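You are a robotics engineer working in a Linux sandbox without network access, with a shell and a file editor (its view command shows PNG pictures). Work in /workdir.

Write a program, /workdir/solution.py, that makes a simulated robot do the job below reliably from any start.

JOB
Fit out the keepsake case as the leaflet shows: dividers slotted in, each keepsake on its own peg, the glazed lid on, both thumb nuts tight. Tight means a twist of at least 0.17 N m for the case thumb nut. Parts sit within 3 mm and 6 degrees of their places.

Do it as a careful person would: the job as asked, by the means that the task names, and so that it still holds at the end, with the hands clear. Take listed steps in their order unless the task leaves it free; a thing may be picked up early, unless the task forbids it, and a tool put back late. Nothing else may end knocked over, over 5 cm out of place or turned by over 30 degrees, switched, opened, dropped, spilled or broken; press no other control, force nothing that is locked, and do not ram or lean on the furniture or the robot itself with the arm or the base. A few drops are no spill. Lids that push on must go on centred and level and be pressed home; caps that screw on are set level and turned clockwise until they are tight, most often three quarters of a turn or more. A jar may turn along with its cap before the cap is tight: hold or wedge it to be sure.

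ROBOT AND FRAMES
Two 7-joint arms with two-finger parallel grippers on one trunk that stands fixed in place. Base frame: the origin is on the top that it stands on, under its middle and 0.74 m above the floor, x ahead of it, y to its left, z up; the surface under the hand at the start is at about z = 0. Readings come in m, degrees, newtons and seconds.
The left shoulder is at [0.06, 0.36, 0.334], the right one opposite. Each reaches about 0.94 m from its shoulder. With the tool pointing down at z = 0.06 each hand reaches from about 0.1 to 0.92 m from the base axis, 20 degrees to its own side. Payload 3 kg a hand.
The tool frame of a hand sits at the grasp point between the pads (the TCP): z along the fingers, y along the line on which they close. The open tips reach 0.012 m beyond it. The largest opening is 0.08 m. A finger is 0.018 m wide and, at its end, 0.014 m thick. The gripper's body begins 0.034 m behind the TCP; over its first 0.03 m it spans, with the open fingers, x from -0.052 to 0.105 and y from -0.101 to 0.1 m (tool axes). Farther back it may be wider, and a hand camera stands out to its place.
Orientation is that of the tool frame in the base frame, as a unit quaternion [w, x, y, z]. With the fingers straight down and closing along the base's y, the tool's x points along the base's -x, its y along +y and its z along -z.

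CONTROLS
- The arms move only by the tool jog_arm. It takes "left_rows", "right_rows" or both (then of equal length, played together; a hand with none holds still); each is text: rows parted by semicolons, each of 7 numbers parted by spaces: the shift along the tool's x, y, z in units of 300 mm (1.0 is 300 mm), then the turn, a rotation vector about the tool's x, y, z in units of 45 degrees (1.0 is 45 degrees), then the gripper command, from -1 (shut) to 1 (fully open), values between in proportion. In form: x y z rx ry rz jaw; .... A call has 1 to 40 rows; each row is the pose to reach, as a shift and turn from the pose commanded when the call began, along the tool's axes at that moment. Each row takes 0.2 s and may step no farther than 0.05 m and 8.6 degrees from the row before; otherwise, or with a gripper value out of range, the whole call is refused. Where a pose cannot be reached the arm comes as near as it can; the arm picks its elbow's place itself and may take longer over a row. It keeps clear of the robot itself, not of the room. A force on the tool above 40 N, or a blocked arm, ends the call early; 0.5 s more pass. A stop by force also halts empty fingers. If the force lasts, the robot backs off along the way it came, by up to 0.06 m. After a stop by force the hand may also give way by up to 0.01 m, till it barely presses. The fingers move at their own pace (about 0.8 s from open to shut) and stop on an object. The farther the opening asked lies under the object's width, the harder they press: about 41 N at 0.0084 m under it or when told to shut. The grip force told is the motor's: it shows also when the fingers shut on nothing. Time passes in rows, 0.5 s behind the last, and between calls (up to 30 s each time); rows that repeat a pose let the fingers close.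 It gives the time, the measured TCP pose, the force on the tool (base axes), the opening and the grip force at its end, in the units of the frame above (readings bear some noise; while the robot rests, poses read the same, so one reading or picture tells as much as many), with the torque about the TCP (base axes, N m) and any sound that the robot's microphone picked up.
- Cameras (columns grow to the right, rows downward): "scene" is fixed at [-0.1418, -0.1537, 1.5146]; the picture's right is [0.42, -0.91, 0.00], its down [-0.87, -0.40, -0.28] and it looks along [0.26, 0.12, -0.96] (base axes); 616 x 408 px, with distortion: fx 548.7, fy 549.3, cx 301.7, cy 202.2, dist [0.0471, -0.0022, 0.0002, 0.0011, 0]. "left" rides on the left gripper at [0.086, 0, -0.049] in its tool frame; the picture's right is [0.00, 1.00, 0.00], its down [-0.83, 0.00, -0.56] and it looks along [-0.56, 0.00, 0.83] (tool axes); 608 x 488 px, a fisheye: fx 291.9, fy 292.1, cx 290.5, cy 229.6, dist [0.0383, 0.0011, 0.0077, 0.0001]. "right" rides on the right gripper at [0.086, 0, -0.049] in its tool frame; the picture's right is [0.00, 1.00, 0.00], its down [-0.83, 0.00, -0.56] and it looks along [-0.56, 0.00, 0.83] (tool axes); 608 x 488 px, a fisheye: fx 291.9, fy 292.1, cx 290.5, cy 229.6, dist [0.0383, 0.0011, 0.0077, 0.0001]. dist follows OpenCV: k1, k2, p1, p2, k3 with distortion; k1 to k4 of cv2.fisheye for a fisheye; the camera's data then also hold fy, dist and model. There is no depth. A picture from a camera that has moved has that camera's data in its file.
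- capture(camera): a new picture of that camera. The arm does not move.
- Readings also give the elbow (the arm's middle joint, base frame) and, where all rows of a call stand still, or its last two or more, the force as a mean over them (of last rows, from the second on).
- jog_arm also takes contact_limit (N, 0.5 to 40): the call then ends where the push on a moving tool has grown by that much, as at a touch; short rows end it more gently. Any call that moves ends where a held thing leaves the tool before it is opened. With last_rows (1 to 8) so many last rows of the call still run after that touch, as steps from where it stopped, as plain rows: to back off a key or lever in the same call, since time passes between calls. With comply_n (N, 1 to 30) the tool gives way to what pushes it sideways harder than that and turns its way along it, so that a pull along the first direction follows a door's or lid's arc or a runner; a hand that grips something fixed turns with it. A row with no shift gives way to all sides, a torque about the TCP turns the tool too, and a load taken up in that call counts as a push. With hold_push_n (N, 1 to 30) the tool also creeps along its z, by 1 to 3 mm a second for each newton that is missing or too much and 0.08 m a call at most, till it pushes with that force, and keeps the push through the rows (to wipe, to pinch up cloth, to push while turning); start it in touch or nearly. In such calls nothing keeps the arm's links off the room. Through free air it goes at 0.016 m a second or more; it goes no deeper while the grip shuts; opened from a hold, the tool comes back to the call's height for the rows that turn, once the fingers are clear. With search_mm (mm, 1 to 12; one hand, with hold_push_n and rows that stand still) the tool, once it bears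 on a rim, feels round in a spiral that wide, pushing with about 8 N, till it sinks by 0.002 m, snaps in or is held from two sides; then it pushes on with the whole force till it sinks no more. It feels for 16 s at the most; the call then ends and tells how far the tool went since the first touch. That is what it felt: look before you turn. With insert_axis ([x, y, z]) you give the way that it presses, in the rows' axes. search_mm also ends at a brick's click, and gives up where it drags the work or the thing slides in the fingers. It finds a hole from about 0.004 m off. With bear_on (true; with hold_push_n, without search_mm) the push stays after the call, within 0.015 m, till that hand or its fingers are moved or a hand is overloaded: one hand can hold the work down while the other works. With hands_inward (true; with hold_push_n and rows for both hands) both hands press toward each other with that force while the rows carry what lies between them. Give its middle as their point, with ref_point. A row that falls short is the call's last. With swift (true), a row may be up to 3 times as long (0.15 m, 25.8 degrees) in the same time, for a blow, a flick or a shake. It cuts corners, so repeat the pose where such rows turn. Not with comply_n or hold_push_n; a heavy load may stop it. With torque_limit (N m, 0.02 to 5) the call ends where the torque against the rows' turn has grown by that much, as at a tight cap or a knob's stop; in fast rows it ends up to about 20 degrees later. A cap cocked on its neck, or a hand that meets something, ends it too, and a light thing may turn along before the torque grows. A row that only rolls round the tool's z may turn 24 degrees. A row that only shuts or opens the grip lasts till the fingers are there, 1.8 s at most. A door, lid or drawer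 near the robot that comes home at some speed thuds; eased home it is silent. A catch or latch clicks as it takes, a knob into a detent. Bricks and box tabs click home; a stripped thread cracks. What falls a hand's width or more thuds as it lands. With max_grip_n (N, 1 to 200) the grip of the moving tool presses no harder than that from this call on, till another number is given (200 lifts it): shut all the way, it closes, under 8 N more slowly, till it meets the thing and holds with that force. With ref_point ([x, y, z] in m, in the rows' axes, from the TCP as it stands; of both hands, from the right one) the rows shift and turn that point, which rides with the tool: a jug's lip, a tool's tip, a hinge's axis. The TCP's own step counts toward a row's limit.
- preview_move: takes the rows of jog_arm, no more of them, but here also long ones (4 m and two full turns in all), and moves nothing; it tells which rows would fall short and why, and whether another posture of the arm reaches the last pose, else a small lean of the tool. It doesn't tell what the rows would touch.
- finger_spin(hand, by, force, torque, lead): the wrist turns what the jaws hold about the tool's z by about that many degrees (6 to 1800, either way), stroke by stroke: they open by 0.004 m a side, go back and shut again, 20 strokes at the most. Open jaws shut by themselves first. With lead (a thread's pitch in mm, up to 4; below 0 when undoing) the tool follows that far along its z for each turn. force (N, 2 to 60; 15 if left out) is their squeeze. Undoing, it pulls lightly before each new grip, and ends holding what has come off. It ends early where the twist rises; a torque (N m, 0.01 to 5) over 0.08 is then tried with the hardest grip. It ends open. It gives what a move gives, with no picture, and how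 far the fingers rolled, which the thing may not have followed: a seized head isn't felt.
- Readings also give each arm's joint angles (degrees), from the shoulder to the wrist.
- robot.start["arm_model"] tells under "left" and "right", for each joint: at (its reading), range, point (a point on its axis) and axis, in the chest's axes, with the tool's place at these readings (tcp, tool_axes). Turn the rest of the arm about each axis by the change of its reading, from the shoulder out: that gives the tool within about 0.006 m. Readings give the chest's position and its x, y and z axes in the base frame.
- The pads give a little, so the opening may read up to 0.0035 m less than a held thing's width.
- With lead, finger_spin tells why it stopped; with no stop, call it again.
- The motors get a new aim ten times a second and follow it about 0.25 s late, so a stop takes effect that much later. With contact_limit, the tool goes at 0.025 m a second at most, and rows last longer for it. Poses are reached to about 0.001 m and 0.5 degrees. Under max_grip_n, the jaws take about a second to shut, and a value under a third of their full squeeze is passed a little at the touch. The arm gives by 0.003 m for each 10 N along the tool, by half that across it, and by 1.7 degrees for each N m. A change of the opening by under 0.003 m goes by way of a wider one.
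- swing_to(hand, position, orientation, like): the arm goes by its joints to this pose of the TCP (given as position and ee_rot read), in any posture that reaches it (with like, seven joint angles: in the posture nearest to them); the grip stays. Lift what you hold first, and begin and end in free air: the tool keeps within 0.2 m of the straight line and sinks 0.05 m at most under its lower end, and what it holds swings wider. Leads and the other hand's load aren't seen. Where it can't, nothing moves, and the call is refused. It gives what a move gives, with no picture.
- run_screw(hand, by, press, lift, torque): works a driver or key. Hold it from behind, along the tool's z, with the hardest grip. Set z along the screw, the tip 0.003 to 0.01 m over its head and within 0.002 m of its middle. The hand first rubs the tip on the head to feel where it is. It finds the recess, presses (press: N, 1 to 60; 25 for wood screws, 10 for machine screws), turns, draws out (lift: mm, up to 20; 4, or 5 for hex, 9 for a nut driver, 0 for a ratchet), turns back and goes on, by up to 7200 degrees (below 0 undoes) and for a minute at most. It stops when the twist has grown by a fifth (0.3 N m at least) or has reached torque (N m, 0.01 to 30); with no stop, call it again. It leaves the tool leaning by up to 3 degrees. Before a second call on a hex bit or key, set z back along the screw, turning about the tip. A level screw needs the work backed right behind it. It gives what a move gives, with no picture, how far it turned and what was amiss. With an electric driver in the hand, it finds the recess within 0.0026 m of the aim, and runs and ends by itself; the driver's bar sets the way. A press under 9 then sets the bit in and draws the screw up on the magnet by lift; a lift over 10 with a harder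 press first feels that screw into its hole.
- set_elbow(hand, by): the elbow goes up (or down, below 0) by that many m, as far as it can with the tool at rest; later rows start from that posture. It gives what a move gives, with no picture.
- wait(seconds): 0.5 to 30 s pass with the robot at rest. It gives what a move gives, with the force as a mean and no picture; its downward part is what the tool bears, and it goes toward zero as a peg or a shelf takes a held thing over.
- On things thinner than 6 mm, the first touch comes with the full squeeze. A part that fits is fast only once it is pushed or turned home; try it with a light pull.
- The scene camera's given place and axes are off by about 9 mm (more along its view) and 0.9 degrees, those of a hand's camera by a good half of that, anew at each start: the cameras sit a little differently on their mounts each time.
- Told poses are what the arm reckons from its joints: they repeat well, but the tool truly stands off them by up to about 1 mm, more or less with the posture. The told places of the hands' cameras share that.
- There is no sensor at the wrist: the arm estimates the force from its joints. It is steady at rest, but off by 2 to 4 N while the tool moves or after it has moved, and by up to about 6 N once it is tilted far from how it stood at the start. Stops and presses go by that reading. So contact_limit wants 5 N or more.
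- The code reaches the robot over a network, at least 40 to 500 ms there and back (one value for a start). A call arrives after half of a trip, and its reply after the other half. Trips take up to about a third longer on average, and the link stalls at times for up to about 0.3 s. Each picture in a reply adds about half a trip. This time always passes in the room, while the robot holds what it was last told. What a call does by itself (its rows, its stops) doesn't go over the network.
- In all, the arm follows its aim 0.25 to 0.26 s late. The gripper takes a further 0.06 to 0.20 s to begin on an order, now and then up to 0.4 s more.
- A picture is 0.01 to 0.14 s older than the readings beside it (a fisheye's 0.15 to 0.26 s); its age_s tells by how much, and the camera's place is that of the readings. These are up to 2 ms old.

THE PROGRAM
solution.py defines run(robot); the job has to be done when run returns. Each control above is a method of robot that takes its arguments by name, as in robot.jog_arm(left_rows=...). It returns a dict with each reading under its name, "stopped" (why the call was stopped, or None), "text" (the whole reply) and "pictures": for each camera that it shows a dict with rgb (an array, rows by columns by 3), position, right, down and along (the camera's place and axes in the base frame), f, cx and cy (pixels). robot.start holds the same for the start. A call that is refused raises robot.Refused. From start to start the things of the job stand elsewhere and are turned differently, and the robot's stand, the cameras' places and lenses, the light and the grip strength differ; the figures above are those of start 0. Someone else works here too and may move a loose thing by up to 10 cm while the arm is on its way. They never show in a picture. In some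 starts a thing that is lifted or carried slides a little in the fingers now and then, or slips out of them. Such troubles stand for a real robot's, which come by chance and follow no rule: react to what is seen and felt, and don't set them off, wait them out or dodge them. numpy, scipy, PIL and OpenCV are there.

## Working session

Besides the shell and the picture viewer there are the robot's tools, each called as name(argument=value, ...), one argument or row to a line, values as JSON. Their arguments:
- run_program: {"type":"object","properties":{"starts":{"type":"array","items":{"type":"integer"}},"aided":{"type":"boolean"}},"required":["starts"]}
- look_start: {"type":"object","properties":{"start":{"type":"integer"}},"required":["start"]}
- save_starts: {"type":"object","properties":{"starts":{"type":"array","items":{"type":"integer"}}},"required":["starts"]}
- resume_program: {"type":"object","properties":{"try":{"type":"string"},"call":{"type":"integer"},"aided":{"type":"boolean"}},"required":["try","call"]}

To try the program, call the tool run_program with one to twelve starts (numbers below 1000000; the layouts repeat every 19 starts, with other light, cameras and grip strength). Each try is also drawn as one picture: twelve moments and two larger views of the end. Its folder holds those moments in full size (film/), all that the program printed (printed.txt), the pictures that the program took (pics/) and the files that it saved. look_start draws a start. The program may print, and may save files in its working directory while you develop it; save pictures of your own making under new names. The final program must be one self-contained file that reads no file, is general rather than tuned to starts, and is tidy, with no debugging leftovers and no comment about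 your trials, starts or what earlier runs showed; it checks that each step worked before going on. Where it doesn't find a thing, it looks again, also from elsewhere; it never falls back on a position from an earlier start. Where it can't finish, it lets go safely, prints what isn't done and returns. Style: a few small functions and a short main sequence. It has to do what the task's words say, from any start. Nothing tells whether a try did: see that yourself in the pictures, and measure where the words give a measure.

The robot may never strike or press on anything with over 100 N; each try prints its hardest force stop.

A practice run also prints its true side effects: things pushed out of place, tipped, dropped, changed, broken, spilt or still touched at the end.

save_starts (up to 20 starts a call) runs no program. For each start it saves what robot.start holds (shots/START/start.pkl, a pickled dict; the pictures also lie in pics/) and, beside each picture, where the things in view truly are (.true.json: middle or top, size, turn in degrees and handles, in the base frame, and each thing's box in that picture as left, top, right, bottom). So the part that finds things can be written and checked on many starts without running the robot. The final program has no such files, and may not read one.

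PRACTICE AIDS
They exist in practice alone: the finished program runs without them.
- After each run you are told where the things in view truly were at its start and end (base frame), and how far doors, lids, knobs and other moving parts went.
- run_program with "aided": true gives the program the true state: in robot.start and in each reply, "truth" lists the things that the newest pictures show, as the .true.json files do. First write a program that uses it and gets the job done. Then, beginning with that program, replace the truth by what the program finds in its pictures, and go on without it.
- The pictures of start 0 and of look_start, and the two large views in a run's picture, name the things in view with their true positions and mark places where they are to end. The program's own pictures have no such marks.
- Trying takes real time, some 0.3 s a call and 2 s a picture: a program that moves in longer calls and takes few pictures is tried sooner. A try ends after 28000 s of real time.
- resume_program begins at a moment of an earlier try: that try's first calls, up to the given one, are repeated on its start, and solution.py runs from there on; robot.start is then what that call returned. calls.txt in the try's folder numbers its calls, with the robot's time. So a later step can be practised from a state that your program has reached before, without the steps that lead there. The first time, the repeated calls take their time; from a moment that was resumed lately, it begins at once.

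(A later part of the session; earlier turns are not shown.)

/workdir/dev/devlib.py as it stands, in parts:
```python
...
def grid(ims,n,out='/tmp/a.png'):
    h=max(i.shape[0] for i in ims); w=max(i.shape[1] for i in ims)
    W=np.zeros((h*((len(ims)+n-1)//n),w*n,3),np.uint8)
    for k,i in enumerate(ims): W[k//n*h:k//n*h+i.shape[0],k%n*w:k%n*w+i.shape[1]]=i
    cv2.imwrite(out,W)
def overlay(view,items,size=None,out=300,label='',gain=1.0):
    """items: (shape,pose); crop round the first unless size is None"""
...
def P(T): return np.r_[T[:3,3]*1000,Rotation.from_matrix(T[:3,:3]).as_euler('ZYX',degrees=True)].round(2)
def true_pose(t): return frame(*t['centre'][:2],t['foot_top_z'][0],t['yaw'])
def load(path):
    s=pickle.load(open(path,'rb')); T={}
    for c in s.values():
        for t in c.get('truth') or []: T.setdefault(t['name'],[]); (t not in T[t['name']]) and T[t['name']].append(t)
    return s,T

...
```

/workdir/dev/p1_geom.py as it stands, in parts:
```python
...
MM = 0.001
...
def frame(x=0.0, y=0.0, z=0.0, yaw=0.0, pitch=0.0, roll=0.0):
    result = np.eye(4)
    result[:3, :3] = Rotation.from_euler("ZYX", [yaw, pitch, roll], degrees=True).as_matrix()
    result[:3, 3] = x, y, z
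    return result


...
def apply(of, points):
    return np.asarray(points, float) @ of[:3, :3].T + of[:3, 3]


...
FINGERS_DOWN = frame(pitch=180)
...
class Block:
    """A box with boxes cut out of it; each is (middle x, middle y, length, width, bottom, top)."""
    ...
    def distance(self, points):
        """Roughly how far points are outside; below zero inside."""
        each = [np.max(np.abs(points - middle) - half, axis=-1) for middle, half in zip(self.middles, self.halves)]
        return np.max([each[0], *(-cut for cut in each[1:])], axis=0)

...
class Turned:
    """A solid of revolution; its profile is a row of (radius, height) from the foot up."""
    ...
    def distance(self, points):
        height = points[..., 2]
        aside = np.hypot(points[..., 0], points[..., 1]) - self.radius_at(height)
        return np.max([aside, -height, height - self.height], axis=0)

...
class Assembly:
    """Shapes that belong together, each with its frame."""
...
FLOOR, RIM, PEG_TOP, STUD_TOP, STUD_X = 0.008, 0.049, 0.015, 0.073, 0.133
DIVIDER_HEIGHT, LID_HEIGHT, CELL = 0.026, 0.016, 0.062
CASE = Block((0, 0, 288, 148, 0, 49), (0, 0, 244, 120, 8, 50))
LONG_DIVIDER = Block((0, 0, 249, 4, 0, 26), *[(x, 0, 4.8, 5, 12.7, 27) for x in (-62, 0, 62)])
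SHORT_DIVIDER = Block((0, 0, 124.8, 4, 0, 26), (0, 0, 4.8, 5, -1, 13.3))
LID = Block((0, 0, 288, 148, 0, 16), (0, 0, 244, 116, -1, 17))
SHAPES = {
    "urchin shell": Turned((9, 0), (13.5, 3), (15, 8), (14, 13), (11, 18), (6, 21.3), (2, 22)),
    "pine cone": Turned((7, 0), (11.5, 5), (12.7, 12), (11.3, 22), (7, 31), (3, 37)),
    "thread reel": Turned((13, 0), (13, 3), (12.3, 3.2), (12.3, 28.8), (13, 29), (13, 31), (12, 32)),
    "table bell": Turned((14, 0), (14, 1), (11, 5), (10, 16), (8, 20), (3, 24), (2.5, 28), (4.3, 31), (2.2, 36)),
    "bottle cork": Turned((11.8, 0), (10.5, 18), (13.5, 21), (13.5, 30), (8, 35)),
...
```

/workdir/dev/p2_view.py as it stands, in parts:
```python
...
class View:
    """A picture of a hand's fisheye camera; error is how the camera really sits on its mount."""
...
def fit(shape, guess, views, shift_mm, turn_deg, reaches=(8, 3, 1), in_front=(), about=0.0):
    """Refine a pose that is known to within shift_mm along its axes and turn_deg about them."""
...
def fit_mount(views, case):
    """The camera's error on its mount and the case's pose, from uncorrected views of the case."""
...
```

```bash
cd /workdir; cat $(ls -d runs/* | tail -1)/printed.txt | sed "s/np.float64//g; s/'size': [^]]*\], //g; s/'name': //g" | cut -c1-600
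```

```text
mount [-1.06 -2.2   7.81  0.4  -0.11 -0.41] [406.68 115.71   8.99 -90.18   0.     0.  ] ((0.8821548821548821), 891)
lid [367.19 452.11   7.9  -49.76  -0.03   0.13] ((0.9516728624535316), 269)
   #27 jog_arm t=237 stopped in row 26 (left hand): the force on the tool changed by as much as was asked; the commanded pose now lies on the row's line, as far along as the tool got ["stopped in row 26 (left hand): the force on the tool changed by as much as was asked; the commanded pose now lies on the row's line, as far along as the tool got"]
touch glass at [417.   495.    24.6  -49.54   0.05   0.1 ] lag [0. 0. 0. 0. 0. 0.] F [ 0.3 -1.4  2.4] open 0.0356 # 27
gripped at [417.5  494.9   25.5  -49.54  -0.01   0.26] lag [ 0.5  -0.1  -0.4  -0.   -0.06  0.15] F [-0.1 -0.5 -0.4] open 0.0157 # 32
on ground [-0.11 -1.04  0.26 -0.08  0.03  0.21] ((0.9375), 64)
lifted at [417.4  494.7   45.6  -49.54   0.15   0.06] lag [ 0.4  -0.3  -0.3   0.    0.1  -0.05] F [-0.1 -0.2 -2.6] open 0.0157 # 35
[0.3, 0.05, -0.21]
in air [-0.13 -0.36 -2.23 -0.01  0.22  2.43] ((0.9692307692307692), 65) [{'glazed case lid', 'centre': [0.367, 0.452, 0.118], 'yaw': -50.0, 'tilt': 0, 'foot_top_z': [0.109, 0.127]}]
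hover err [-0.07 -2.89 -0.39 -0.23 -0.13 -0.06] case [407.28 115.49   9.34 -90.19  -0.04  -0.02] ((0.5670103092783505), 97) ((0.9692307692307692), 65) [{'glazed case lid', 'centre': [0.405, 0.115, 0.101], 'yaw': -90.0, 'tilt': 3, 'foot_top_z': [0.09, 0.113]}]
hover err [-0.13 -0.54  0.02 -0.2  -0.17 -0.08] case [407.46 115.6    9.24 -90.22  -0.01  -0.01] ((0.5876288659793815), 97) ((0.9846153846153847), 65) [{'glazed case lid', 'centre': [0.407, 0.115, 0.102], 'yaw': -90.0, 'tilt': 3, 'foot_top_z': [0.09, 0.114]}]
entry at [473.8  115.4   94.6  -90.16  -0.33  -2.27] lag [-0.5  -0.45  0.32 -0.2  -0.16 -0.08] F [ 0.4 -1.1 -1.2] open 0.0157 # 47
down at [474.1  115.6   75.8  -90.16  -0.17  -2.27] lag [-0.2  -0.25  2.52 -0.2  -0.   -0.08] F [-3.1 -0.3  5.5] open 0.0157 # 50
[{'glazed case lid', 'centre': [0.407, 0.115, 0.067], 'yaw': -90.0, 'tilt': 0, 'foot_top_z': [0.059, 0.075]}] [{'keepsake case', 'centre': [0.407, 0.115, 0.046], 'yaw': -90.0, 'tilt': 0, 'foot_top_z': [0.009, 0.082]}]
NUTS from 56
nut [453.09 -95.56   8.31  -0.    -0.01   0.01] ((0.8167539267015707), 191)
   #64 jog_arm t=284 stopped in row 2 (right hand): the force on the tool passed its limit at 40 N (the readings are from after the stop); the commanded pose is now the measured one ['stopped in row 2 (right hand): the force on the tool passed its limit at 40 N (the readings are from after the stop); the commanded pose is now the measured one']
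Traceback (most recent call last):
  File "solution.py", line 449, in run
    try: main(robot,L,R)
         ~~~~^^^^^^^^^^^
  File "solution.py", line 496, in main
    R.move(S(*pose[:2,3],pose[2,3]+.0135),step=.02); R.grip(0); R.grip(0); v=R.look(); held=inverse(v.tool)@pose; print('held',P(held),R.opening)
    ~~~~~~^^^^^^^^^^^^^^^^^^^^^^^^^^^^^^^^^^^^^^^^^
  File "solution.py", line 391, in move
    raise Trouble(f"the {self.side} hand did not get through")
<run_path>.Trouble: the right hand did not get through
```

```bash
cd /workdir/dev
cat > t2.py <<'E'
from devlib import *
ims=[]
for run in ['007_start1','007_start4']:
    s,T=load(f'../runs/{run}/shots.pkl'); vs=[]
    for h in 'lr':
        err,f=fit_mount([View(s[h+'c%d'%i],.08,np.eye(4)) for i in range(4)],true_pose(T['keepsake case'][0]))
        vs+=[View(s[h+'s%d'%i],.08,err) for i in range(3)]
    ld=T['long divider'][0]['centre']; mat=frame(ld[0]+.058,ld[1],0,-90)
    best=[]
    for L in range(670,731,10):
        for W in range(330,391,10):
            best.append((fit(Block((0,0,L,W,0,9)),mat,vs,(1,1,.1),(.01,.01,.1),(1,)).support,L,W))
    print(sorted(best)[-4:]); _,L,W=max(best)
    leaf=frame(ld[0]+.2445,ld[1],0,0,35)
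    LEAF=Block((2,0,4,420,0,323))
    g=fit(LEAF,leaf,vs,(5,3,1),(.01,3,.1)); print(P(leaf),P(g.pose),g[1:])
    BASE=Assembly((Turned((75,0),(70,140),(60,150),(60,230)),np.eye(4)),(Block((-80,0,150,190,0,100)),np.eye(4)))
    MAST=Assembly((Turned((42,0),(42,45)),frame(-.02)),(Block((-20,0,120,50,45,110)),np.eye(4)))
    for v in (vs[1],vs[2],vs[4]):
        ims.append(overlay(v,[(Block((0,0,L,W,0,9)),mat),(LEAF,g.pose),(BASE,frame(.06,.36)),(BASE,frame(.06,-.36)),(MAST,np.eye(4))],out=640))
grid(ims,3)
E
python t2.py
```

```text
[(np.float64(0.7213541666666666), 700, 370), (np.float64(0.7308673469387755), 700, 340), (np.float64(0.7625160462130937), 710, 350), (np.float64(0.9217948717948717), 700, 350)]
[533.5 215.    0.    0.   35.    0. ] [532.37 214.95   5.21   0.09  29.67   0.05] (np.float64(0.9444444444444444), 396)
[(np.float64(0.5491251682368775), 700, 390), (np.float64(0.556), 720, 350), (np.float64(0.5676392572944297), 730, 350), (np.float64(0.6103723404255319), 700, 350)]
[526.5 117.    0.    0.   35.    0. ] [527.97 115.09  -0.62   0.08  30.31   0.04] (np.float64(0.5665137614678899), 436)
```

View /tmp/a.png

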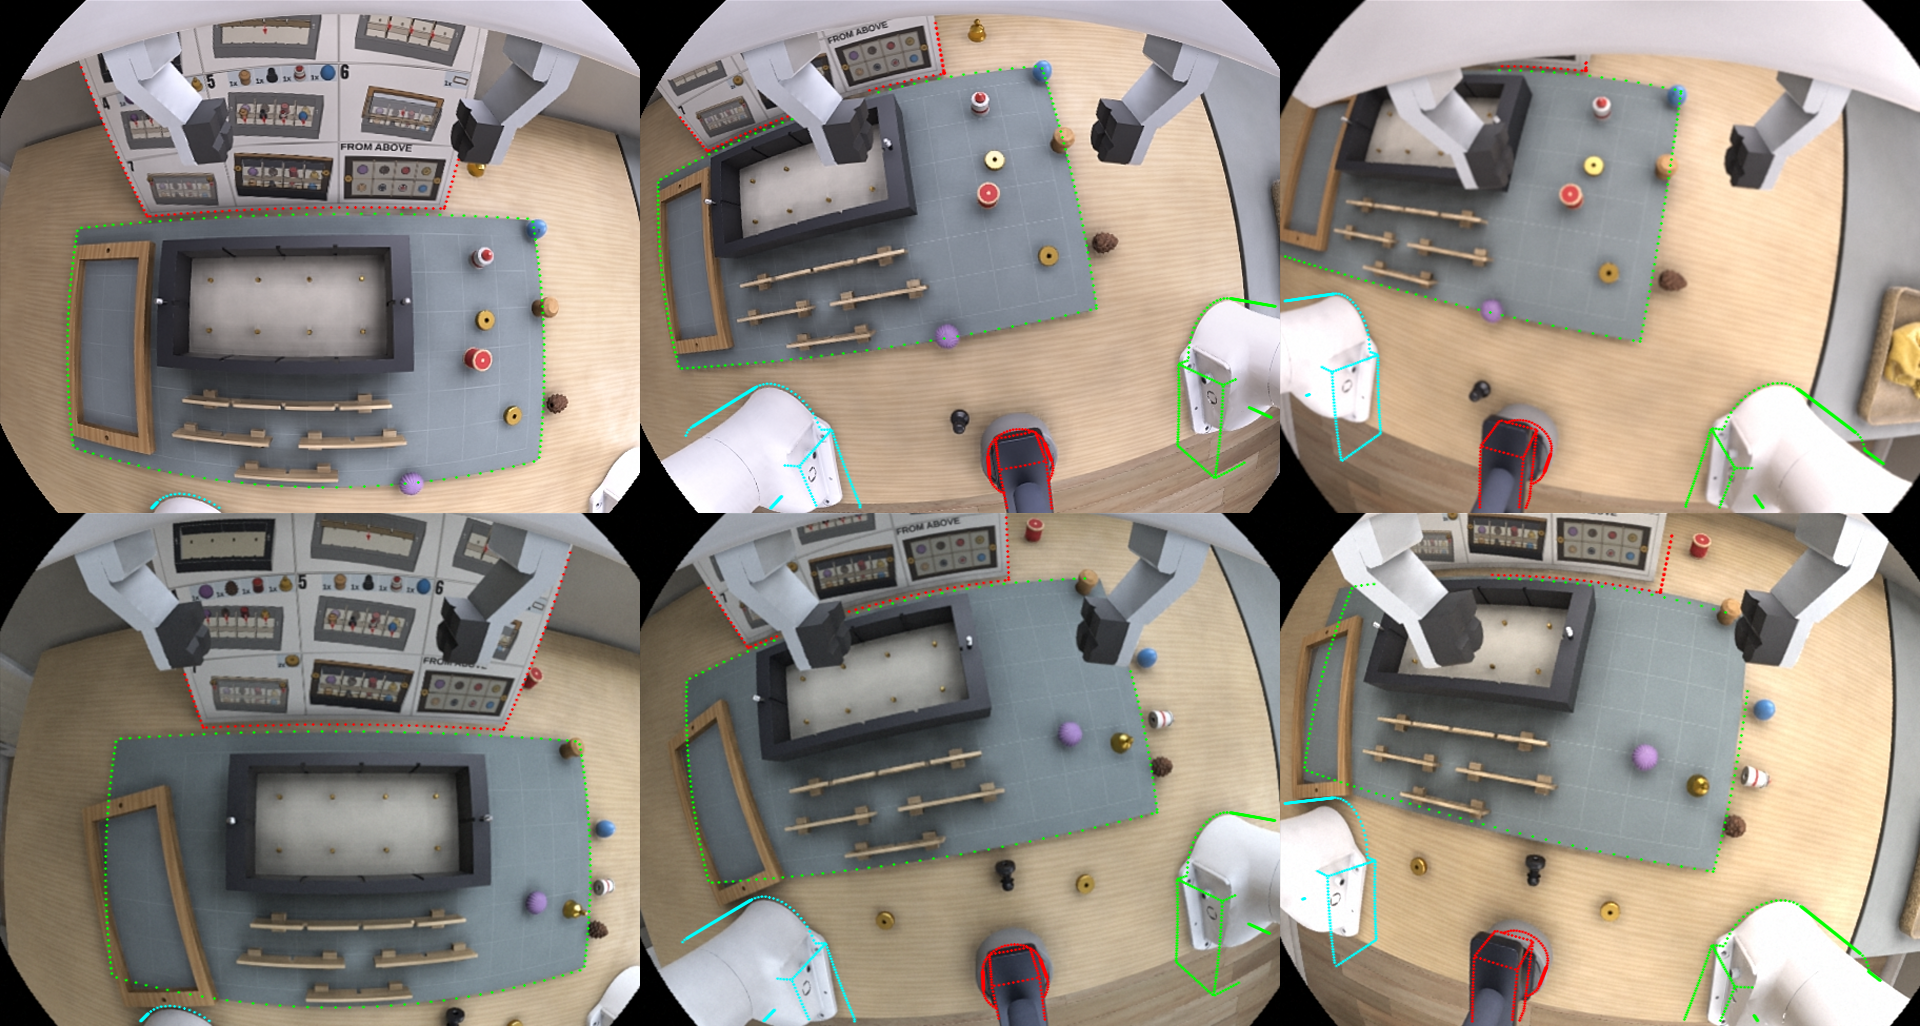

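```bash
cd /workdir/dev; cat > t3.py <<'E'
from devlib import *
rng=np.random.default_rng(0)
for run in ['007_start1','007_start4']:
    s,T=load(f'../runs/{run}/shots.pkl')
    for h in 'lr':
        vs=[View(s[h+'c%d'%i],.08,np.eye(4)) for i in range(4)]
        for k in range(4):
            err,f=fit_mount(vs,true_pose(T['keepsake case'][0])@frame(*rng.normal(size=2)*.005*(k>0)))
            print(run,h,P(err),P(f.pose),round(f.support,2))
import pickle
for i in range(19):
    st=pickle.load(open(f'../shots/{i}/start.pkl','rb'))
    if i==0: print({k:(v if k!='rgb' else v.shape) for k,v in st['pictures']['left'].items()})
ims=[]
for i in range(19):
    st=pickle.load(open(f'../shots/{i}/start.pkl','rb'))
    for h in ('left','right'):
        ims.append(cv2.resize(np.ascontiguousarray(st['pictures'][h]['rgb'][::-1,::-1,::-1]),(228,183),interpolation=cv2.INTER_AREA))
grid(ims,8)
E
python t3.py
```

```text
007_start1 l [ 3.92 -5.6  -0.22  0.38  0.04 -0.06] [406.27 214.8    9.02 -89.93   0.     0.  ] 0.92
007_start1 l [ 3.93 -5.6  -0.22  0.39  0.03 -0.06] [406.27 214.79   9.02 -89.93   0.     0.  ] 0.92
007_start1 l [ 3.92 -5.6  -0.21  0.38  0.04 -0.06] [406.27 214.8    9.02 -89.93   0.     0.  ] 0.92
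007_start1 l [ 3.93 -5.6  -0.21  0.39  0.03 -0.06] [406.27 214.78   9.01 -89.94   0.     0.  ] 0.92
007_start1 r [ 1.61  1.64 -5.86 -0.09  0.08 -0.19] [407.05 215.07   9.09 -89.98   0.     0.  ] 0.88
007_start1 r [ 1.61  1.64 -5.86 -0.1   0.08 -0.19] [407.05 215.07   9.09 -89.98   0.     0.  ] 0.88
007_start1 r [ 1.6   1.64 -5.86 -0.1   0.08 -0.19] [407.05 215.08   9.09 -89.98   0.     0.  ] 0.88
007_start1 r [ 1.61  1.64 -5.86 -0.1   0.08 -0.19] [407.05 215.07   9.09 -89.98   0.     0.  ] 0.88
007_start4 l [-3.85 -8.2   5.    0.2   0.18 -0.5 ] [400.42 117.     9.01 -89.71   0.     0.  ] 0.9
007_start4 l [-3.85 -8.2   5.    0.2   0.18 -0.5 ] [400.42 117.     9.01 -89.71   0.     0.  ] 0.9
007_start4 l [-3.85 -8.2   5.    0.2   0.18 -0.5 ] [400.42 117.     9.01 -89.71   0.     0.  ] 0.9
007_start4 l [-3.85 -8.2   5.    0.19  0.18 -0.5 ] [400.42 117.01   9.01 -89.7    0.     0.  ] 0.9
007_start4 r [-1.64 -2.63  3.85 -1.36  0.8  -0.08] [394.51 129.33   8.98 -88.38   0.     0.  ] 0.53
007_start4 r [-1.91 -3.26 15.63 -0.03 -0.08 -0.09] [400.41 117.37   8.99 -89.96   0.     0.  ] 0.93
007_start4 r [-1.9  -3.24 15.63 -0.03 -0.08 -0.08] [400.41 117.37   8.99 -89.95   0.     0.  ] 0.93
007_start4 r [-1.9  -3.25 15.63 -0.04 -0.07 -0.08] [400.41 117.37   8.99 -89.94   0.     0.  ] 0.93
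{'position': array([0.5203, 0.1654, 0.3481]), 'right': array([0.0025, 1.    , 0.0008]), 'down': array([ 0.8258, -0.0025,  0.5639]), 'along': array([ 0.5639, -0.0008, -0.8258]), 'f': 291.9, 'cx': 290.5, 'cy': 229.6, 'fy': 292.1, 'dist': array([0.0383, 0.0011, 0.0077, 0.0001]), 'model': 'fisheye', 'age_s': 0.17, 'rgb': (488, 608, 3)}
```

View /tmp/a.png

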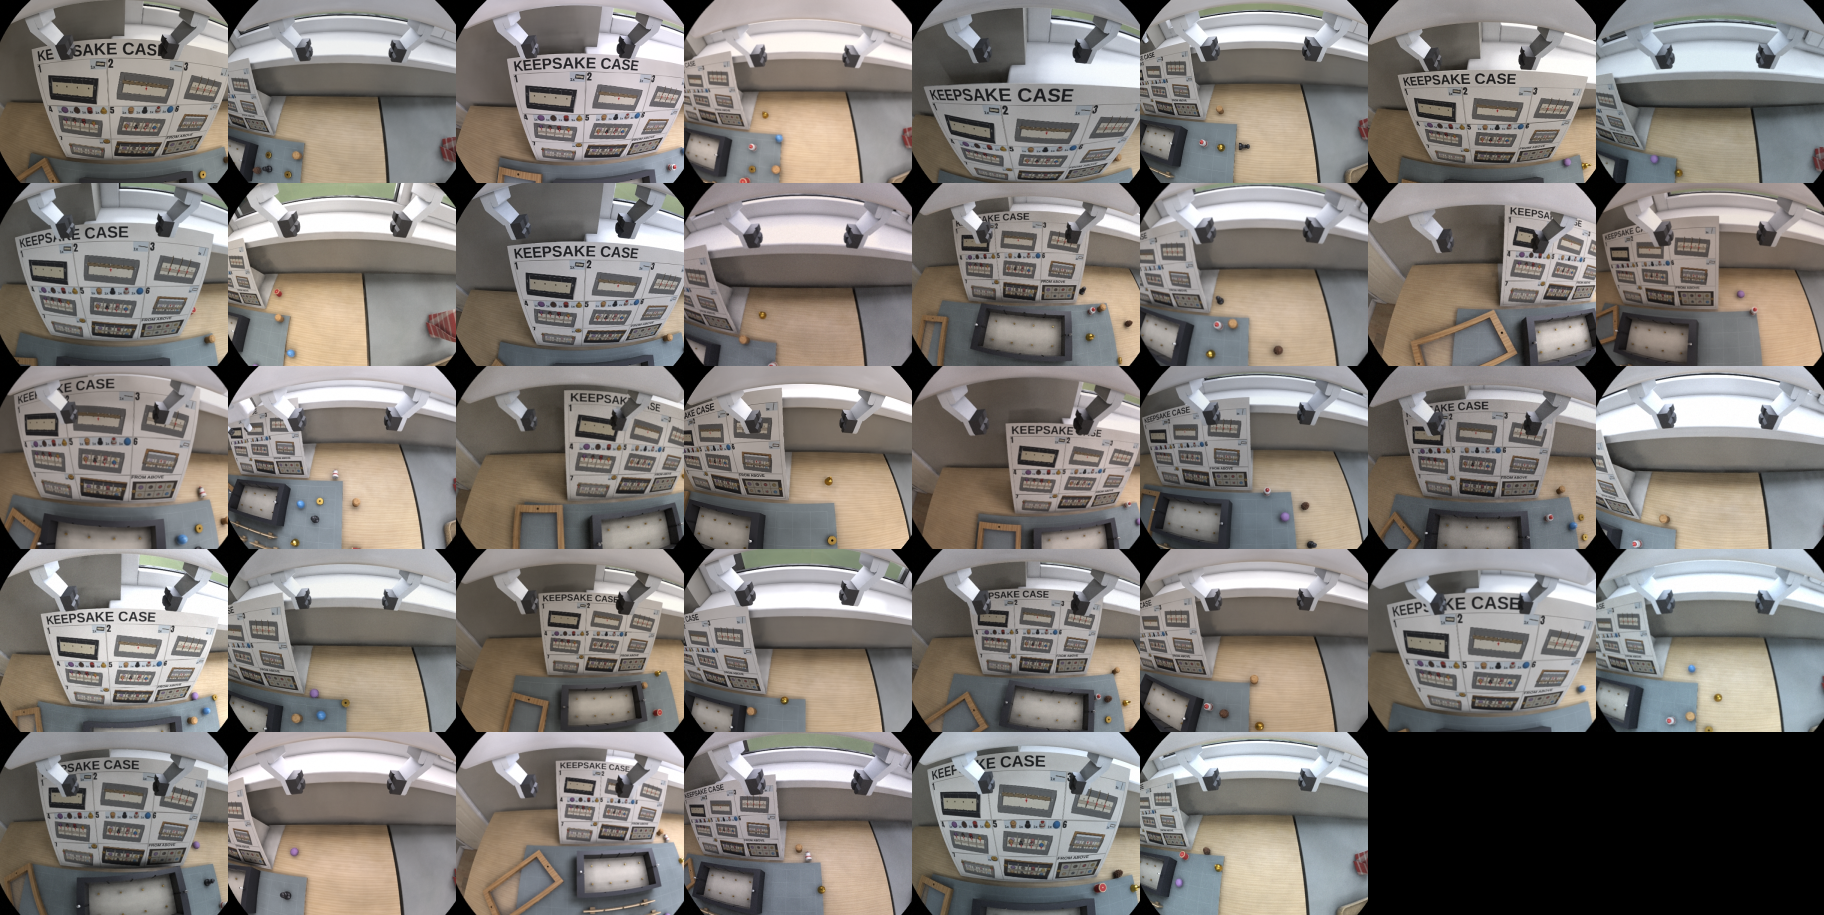

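```bash
cd /workdir/dev
python - <<'E'
import json
for i in range(19):
    t=[t for t in json.load(open(f'../shots/{i}/pics/000_scene.true.json'))['things'] if t['name']=='keepsake case']
    print(i,[(x['centre'][:2],x['yaw']) for x in t],end='; ')
E
cat > t4.py <<'E'
from devlib import *
s,T=load('../runs/006_start0/shots.pkl')
err=frame(*np.array([3.27,-2.87,-3.75])*MM,-0.6,0.37,0.22)
ims=[]
for k,n in dict(nut='thumb nut',cork='bottle cork',pawn='chess pawn',cone='pine cone',bell='table bell',egg='painted egg',reel='thread reel').items():
    vs=[View(s[k+x],s[k+x]['opening'],err) for x in ('_hi','_lo')]
    t=min([t for nn in T if n in nn for t in s[k+'_hi']['truth'] if t['name']==nn],key=lambda t:np.linalg.norm(np.array(t['centre'][:2])-s[k+'_lo']['at'][:2]))
    f=fit(SHAPES[n],true_pose(t),vs,(2,2,1),(.1,.1,.01)); print(n,t['centre'],P(f.pose),f[1:])
    ims+=[overlay(v,[(SHAPES[n],f.pose)],.05,400,k,1.4) for v in vs]
grid(ims,5)
E
python t4.py
```

```text
0 [([0.407, 0.115], -90.0)]; 1 [([0.407, 0.215], -90.0)]; 2 [([0.407, 0.115], -90.0)]; 3 [([0.407, 0.115], -90.0)]; 4 [([0.4, 0.118], -90.0)]; 5 [([0.407, 0.115], -90.0)]; 6 [([0.421, 0.202], -95.0)]; 7 [([0.407, 0.215], -90.0)]; 8 [([0.407, 0.065], -90.0)]; 9 [([0.407, 0.215], -90.0)]; 10 [([0.407, 0.215], -90.0)]; 11 [([0.407, 0.215], -90.0)]; 12 [([0.407, 0.115], -90.0)]; 13 [([0.407, 0.165], -90.0)]; 14 [([0.404, 0.172], 81.0)]; 15 [([0.357, 0.065], -90.0)]; 16 [([0.432, 0.086], 96.0)]; 17 [([0.407, 0.215], -90.0)]; 18 [([0.407, 0.015], -90.0)]; thumb nut [0.4, -0.189, 0.014] [ 399.48 -189.2     8.66  -60.      0.01   -0.01] (np.float64(0.8361581920903954), 177)
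bottle cork [0.472, -0.221, 0.027] [ 471.84 -221.41    8.34  -78.      0.01    0.02] (np.float64(0.9609375), 256)
chess pawn [0.402, -0.107, 0.028] [ 402.12 -105.06    6.99  -66.      0.01   -0.  ] (np.float64(0.6687898089171974), 314)
pine cone [0.385, -0.061, 0.028] [384.99 -62.18   8.45 -72.     0.01  -0.02] (np.float64(0.6), 320)
table bell [0.297, -0.053, 0.027] [ 297.33  -53.36    8.41 -177.      0.04   -0.  ] (np.float64(0.75), 332)
painted egg [0.115, -0.097, 0.017] [114.55 -96.27  -1.5  172.    -0.01   0.01] (np.float64(0.6636085626911316), 327)
thread reel [0.131, 0.072, 0.016] [129.44  73.29  -2.16  82.    -0.02  -0.01] (np.float64(0.7818181818181819), 275)
```

View /tmp/a.png

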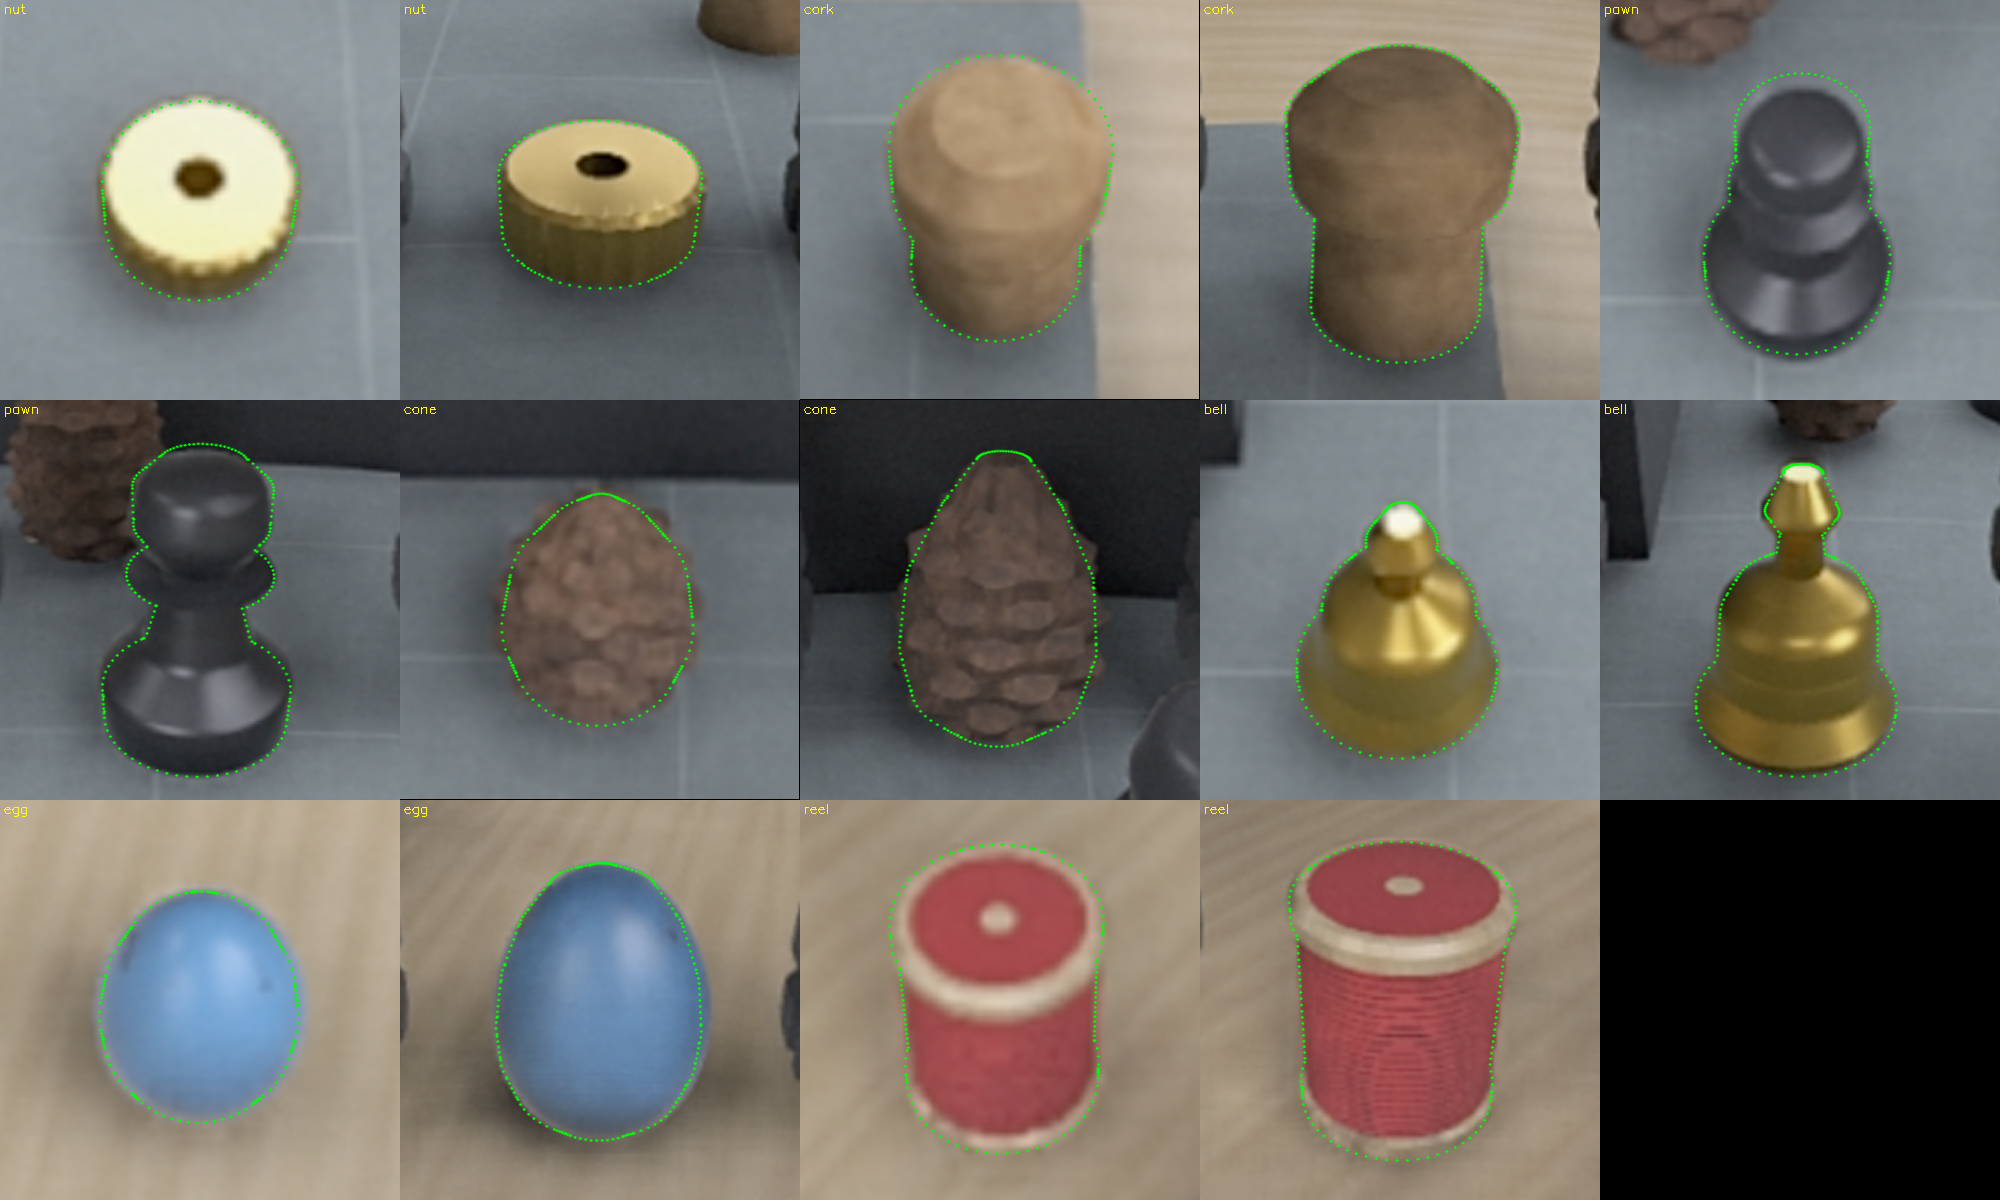

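```bash
cd /workdir/dev; cat > t5.py <<'E'
from devlib import *
def fingers(gap):
    z=np.linspace(-.034,.012,47); t=np.interp(z,[-.021,-.005],[.0236,.0129])
    return np.array([(x,s*(gap/2+k*tt),zz) for zz,tt in zip(z,t) for x in (-.009,0,.009) for s in (-1,1) for k in (0,1)])
walls=Assembly((CASE,np.eye(4)),(Block((0,0,249,4,0,26)),frame(z=FLOOR)),*[(SHORT_DIVIDER,frame(x,0,FLOOR,90)) for x in (-.062,0,.062)])
def room(peg,h,w,e,yaw,roll,pitch,waist):
    T=frame(*peg,FLOOR+e+waist,yaw,pitch,roll)@frame(z=h-waist)@FINGERS_DOWN
    return walls.distance(apply(T,fingers(w))).min()*1e3
for name,peg,w,waist,hs in [('shell',(.093,.031),29.5,10,(20,22,24)),('egg',(.093,.031),26.5,15,(24,26,28)),('cork',(.093,.031),27,26,(32,34,36)),('bell',(.093,.031),21,12,(22,24)),('cone',(.031,.031),25.5,14,(22,24,26)),('reel',(.031,.031),26,28,(32,34,36,38)),('light',(.031,.031),21,27,(28,32))]:
    for h in hs:
        out=[]
        for e in (0,3):
            for rolls in ([0],range(-12,13,3)):
                b=max((min(room(peg,h*MM,(w+3.2)*MM,e*MM,y,r,0,waist*MM),9),y,r) for y in range(0,180,5) for r in rolls)
                out.append('e%d %5.1f y%3d r%3d'%(e,*b))
        print(name,h,' | '.join(out))
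E
python t5.py
```

```text
shell 20 e0  -3.7 y135 r  0 | e0  -1.2 y135 r -6 | e3  -2.8 y135 r  0 | e3  -0.4 y135 r -6
shell 22 e0  -3.0 y135 r  0 | e0  -0.4 y135 r -6 | e3  -2.0 y 45 r  0 | e3   0.5 y135 r -6
shell 24 e0  -2.3 y 45 r  0 | e0   0.3 y135 r -6 | e3  -1.4 y135 r  0 | e3   0.6 y135 r -6
egg 24 e0  -1.7 y135 r  0 | e0   0.6 y135 r -6 | e3  -0.8 y135 r  0 | e3   0.6 y135 r-12
egg 26 e0  -1.0 y 45 r  0 | e0   0.6 y135 r -6 | e3   0.0 y135 r  0 | e3   0.6 y135 r -3
egg 28 e0  -0.3 y135 r  0 | e0   0.7 y135 r -3 | e3   0.6 y135 r  0 | e3   0.6 y135 r  0
cork 32 e0   0.9 y135 r  0 | e0   0.9 y135 r  0 | e3   1.0 y140 r  0 | e3   1.0 y140 r  0
cork 34 e0   1.0 y135 r  0 | e0   1.0 y135 r  0 | e3   1.0 y140 r  0 | e3   1.0 y140 r  0
cork 36 e0   1.0 y140 r  0 | e0   1.0 y140 r  0 | e3   1.0 y140 r  0 | e3   1.0 y140 r  0
bell 22 e0  -1.0 y135 r  0 | e0   0.6 y140 r -6 | e3   0.0 y135 r  0 | e3   0.6 y135 r -3
bell 24 e0  -0.2 y135 r  0 | e0   0.6 y135 r-12 | e3   0.7 y135 r  0 | e3   0.7 y145 r-12
cone 22 e0   1.0 y 95 r  0 | e0   1.0 y 95 r  0 | e3   1.0 y125 r  0 | e3   1.0 y125 r  0
cone 24 e0   1.0 y125 r  0 | e0   1.0 y125 r  0 | e3   1.0 y125 r  0 | e3   1.0 y125 r  0
cone 26 e0   1.0 y125 r  0 | e0   1.0 y125 r  0 | e3   1.0 y130 r  0 | e3   1.0 y130 r  0
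reel 32 e0   1.0 y125 r  0 | e0   1.0 y125 r  0 | e3   1.0 y140 r  0 | e3   1.0 y140 r  0
reel 34 e0   1.0 y140 r  0 | e0   1.0 y140 r  0 | e3   1.0 y145 r  0 | e3   1.0 y145 r  0
reel 36 e0   1.0 y140 r  0 | e0   1.0 y140 r  0 | e3   1.0 y145 r  0 | e3   1.0 y145 r  0
reel 38 e0   1.0 y145 r  0 | e0   1.0 y145 r  0 | e3   1.0 y145 r  0 | e3   1.0 y145 r  0
light 28 e0   1.0 y125 r  0 | e0   1.0 y125 r  0 | e3   1.0 y140 r  0 | e3   1.0 y140 r  0
light 32 e0   1.0 y140 r  0 | e0   1.0 y140 r  0 | e3   1.0 y175 r  0 | e3   1.0 y175 r  0
```

```bash
cd /workdir/dev; sed -i 's/(0, 0, 244, 120, 8, 50)/(0, 0, 244, 120, 8, 100)/; s/(0, 0, 244, 116, -1, 17)/(0, 0, 244, 116, -40, 56)/' p1_geom.py; sed -i 's/(Block((0,0,249,4,0,26)),frame(z=FLOOR))/(LONG_DIVIDER,frame(z=FLOOR))/' t5.py; python t5.py
```

```text
shell 20 e0  -3.7 y135 r  0 | e0  -1.2 y135 r -6 | e3  -2.8 y135 r  0 | e3  -0.4 y135 r -6
shell 22 e0  -3.0 y135 r  0 | e0  -0.4 y135 r -6 | e3  -2.0 y 45 r  0 | e3   0.5 y135 r -6
shell 24 e0  -2.3 y 45 r  0 | e0   0.3 y135 r -6 | e3  -1.4 y135 r  0 | e3   0.8 y135 r -6
egg 24 e0  -1.7 y135 r  0 | e0   0.6 y135 r -6 | e3  -0.8 y135 r  0 | e3   1.7 y135 r -9
egg 26 e0  -1.0 y 45 r  0 | e0   1.3 y135 r -9 | e3   0.0 y135 r  0 | e3   2.2 y135 r -6
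egg 28 e0  -0.3 y135 r  0 | e0   2.0 y135 r -6 | e3   0.6 y135 r  0 | e3   2.2 y135 r -6
cork 32 e0   0.9 y135 r  0 | e0   2.5 y135 r -6 | e3   1.9 y 45 r  0 | e3   2.5 y135 r -3
cork 34 e0   1.4 y 45 r  0 | e0   2.6 y135 r -6 | e3   2.4 y135 r  0 | e3   2.7 y135 r -3
cork 36 e0   2.0 y 45 r  0 | e0   2.7 y135 r -3 | e3   2.8 y135 r  0 | e3   2.8 y135 r  0
bell 22 e0  -1.0 y135 r  0 | e0   1.4 y135 r -6 | e3   0.0 y135 r  0 | e3   2.4 y135 r -9
bell 24 e0  -0.2 y135 r  0 | e0   2.2 y135 r -6 | e3   0.7 y135 r  0 | e3   3.1 y135 r -6
cone 22 e0   1.7 y 90 r  0 | e0   1.7 y 90 r  0 | e3   1.7 y 90 r  0 | e3   1.7 y 90 r  0
cone 24 e0   1.7 y 90 r  0 | e0   1.7 y 90 r  0 | e3   1.7 y 90 r  0 | e3   1.9 y 45 r  9
cone 26 e0   1.7 y 90 r  0 | e0   1.7 y 90 r  0 | e3   1.7 y 90 r  0 | e3   2.4 y 45 r  6
reel 32 e0   2.0 y130 r  0 | e0   2.7 y135 r -6 | e3   2.1 y130 r  0 | e3   2.7 y135 r -6
reel 34 e0   2.1 y130 r  0 | e0   2.9 y135 r -6 | e3   2.7 y135 r  0 | e3   3.0 y135 r -3
reel 36 e0   2.2 y 45 r  0 | e0   3.1 y135 r -3 | e3   3.2 y135 r  0 | e3   3.2 y135 r  0
reel 38 e0   3.0 y135 r  0 | e0   3.1 y135 r -3 | e3   3.2 y135 r  0 | e3   3.2 y135 r -9
light 28 e0   4.0 y 90 r  0 | e0   4.0 y 90 r  0 | e3   4.0 y 90 r  0 | e3   4.0 y 90 r  0
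light 32 e0   4.0 y 90 r  0 | e0   4.4 y135 r -9 | e3   4.0 y130 r  0 | e3   4.5 y135 r -6
```

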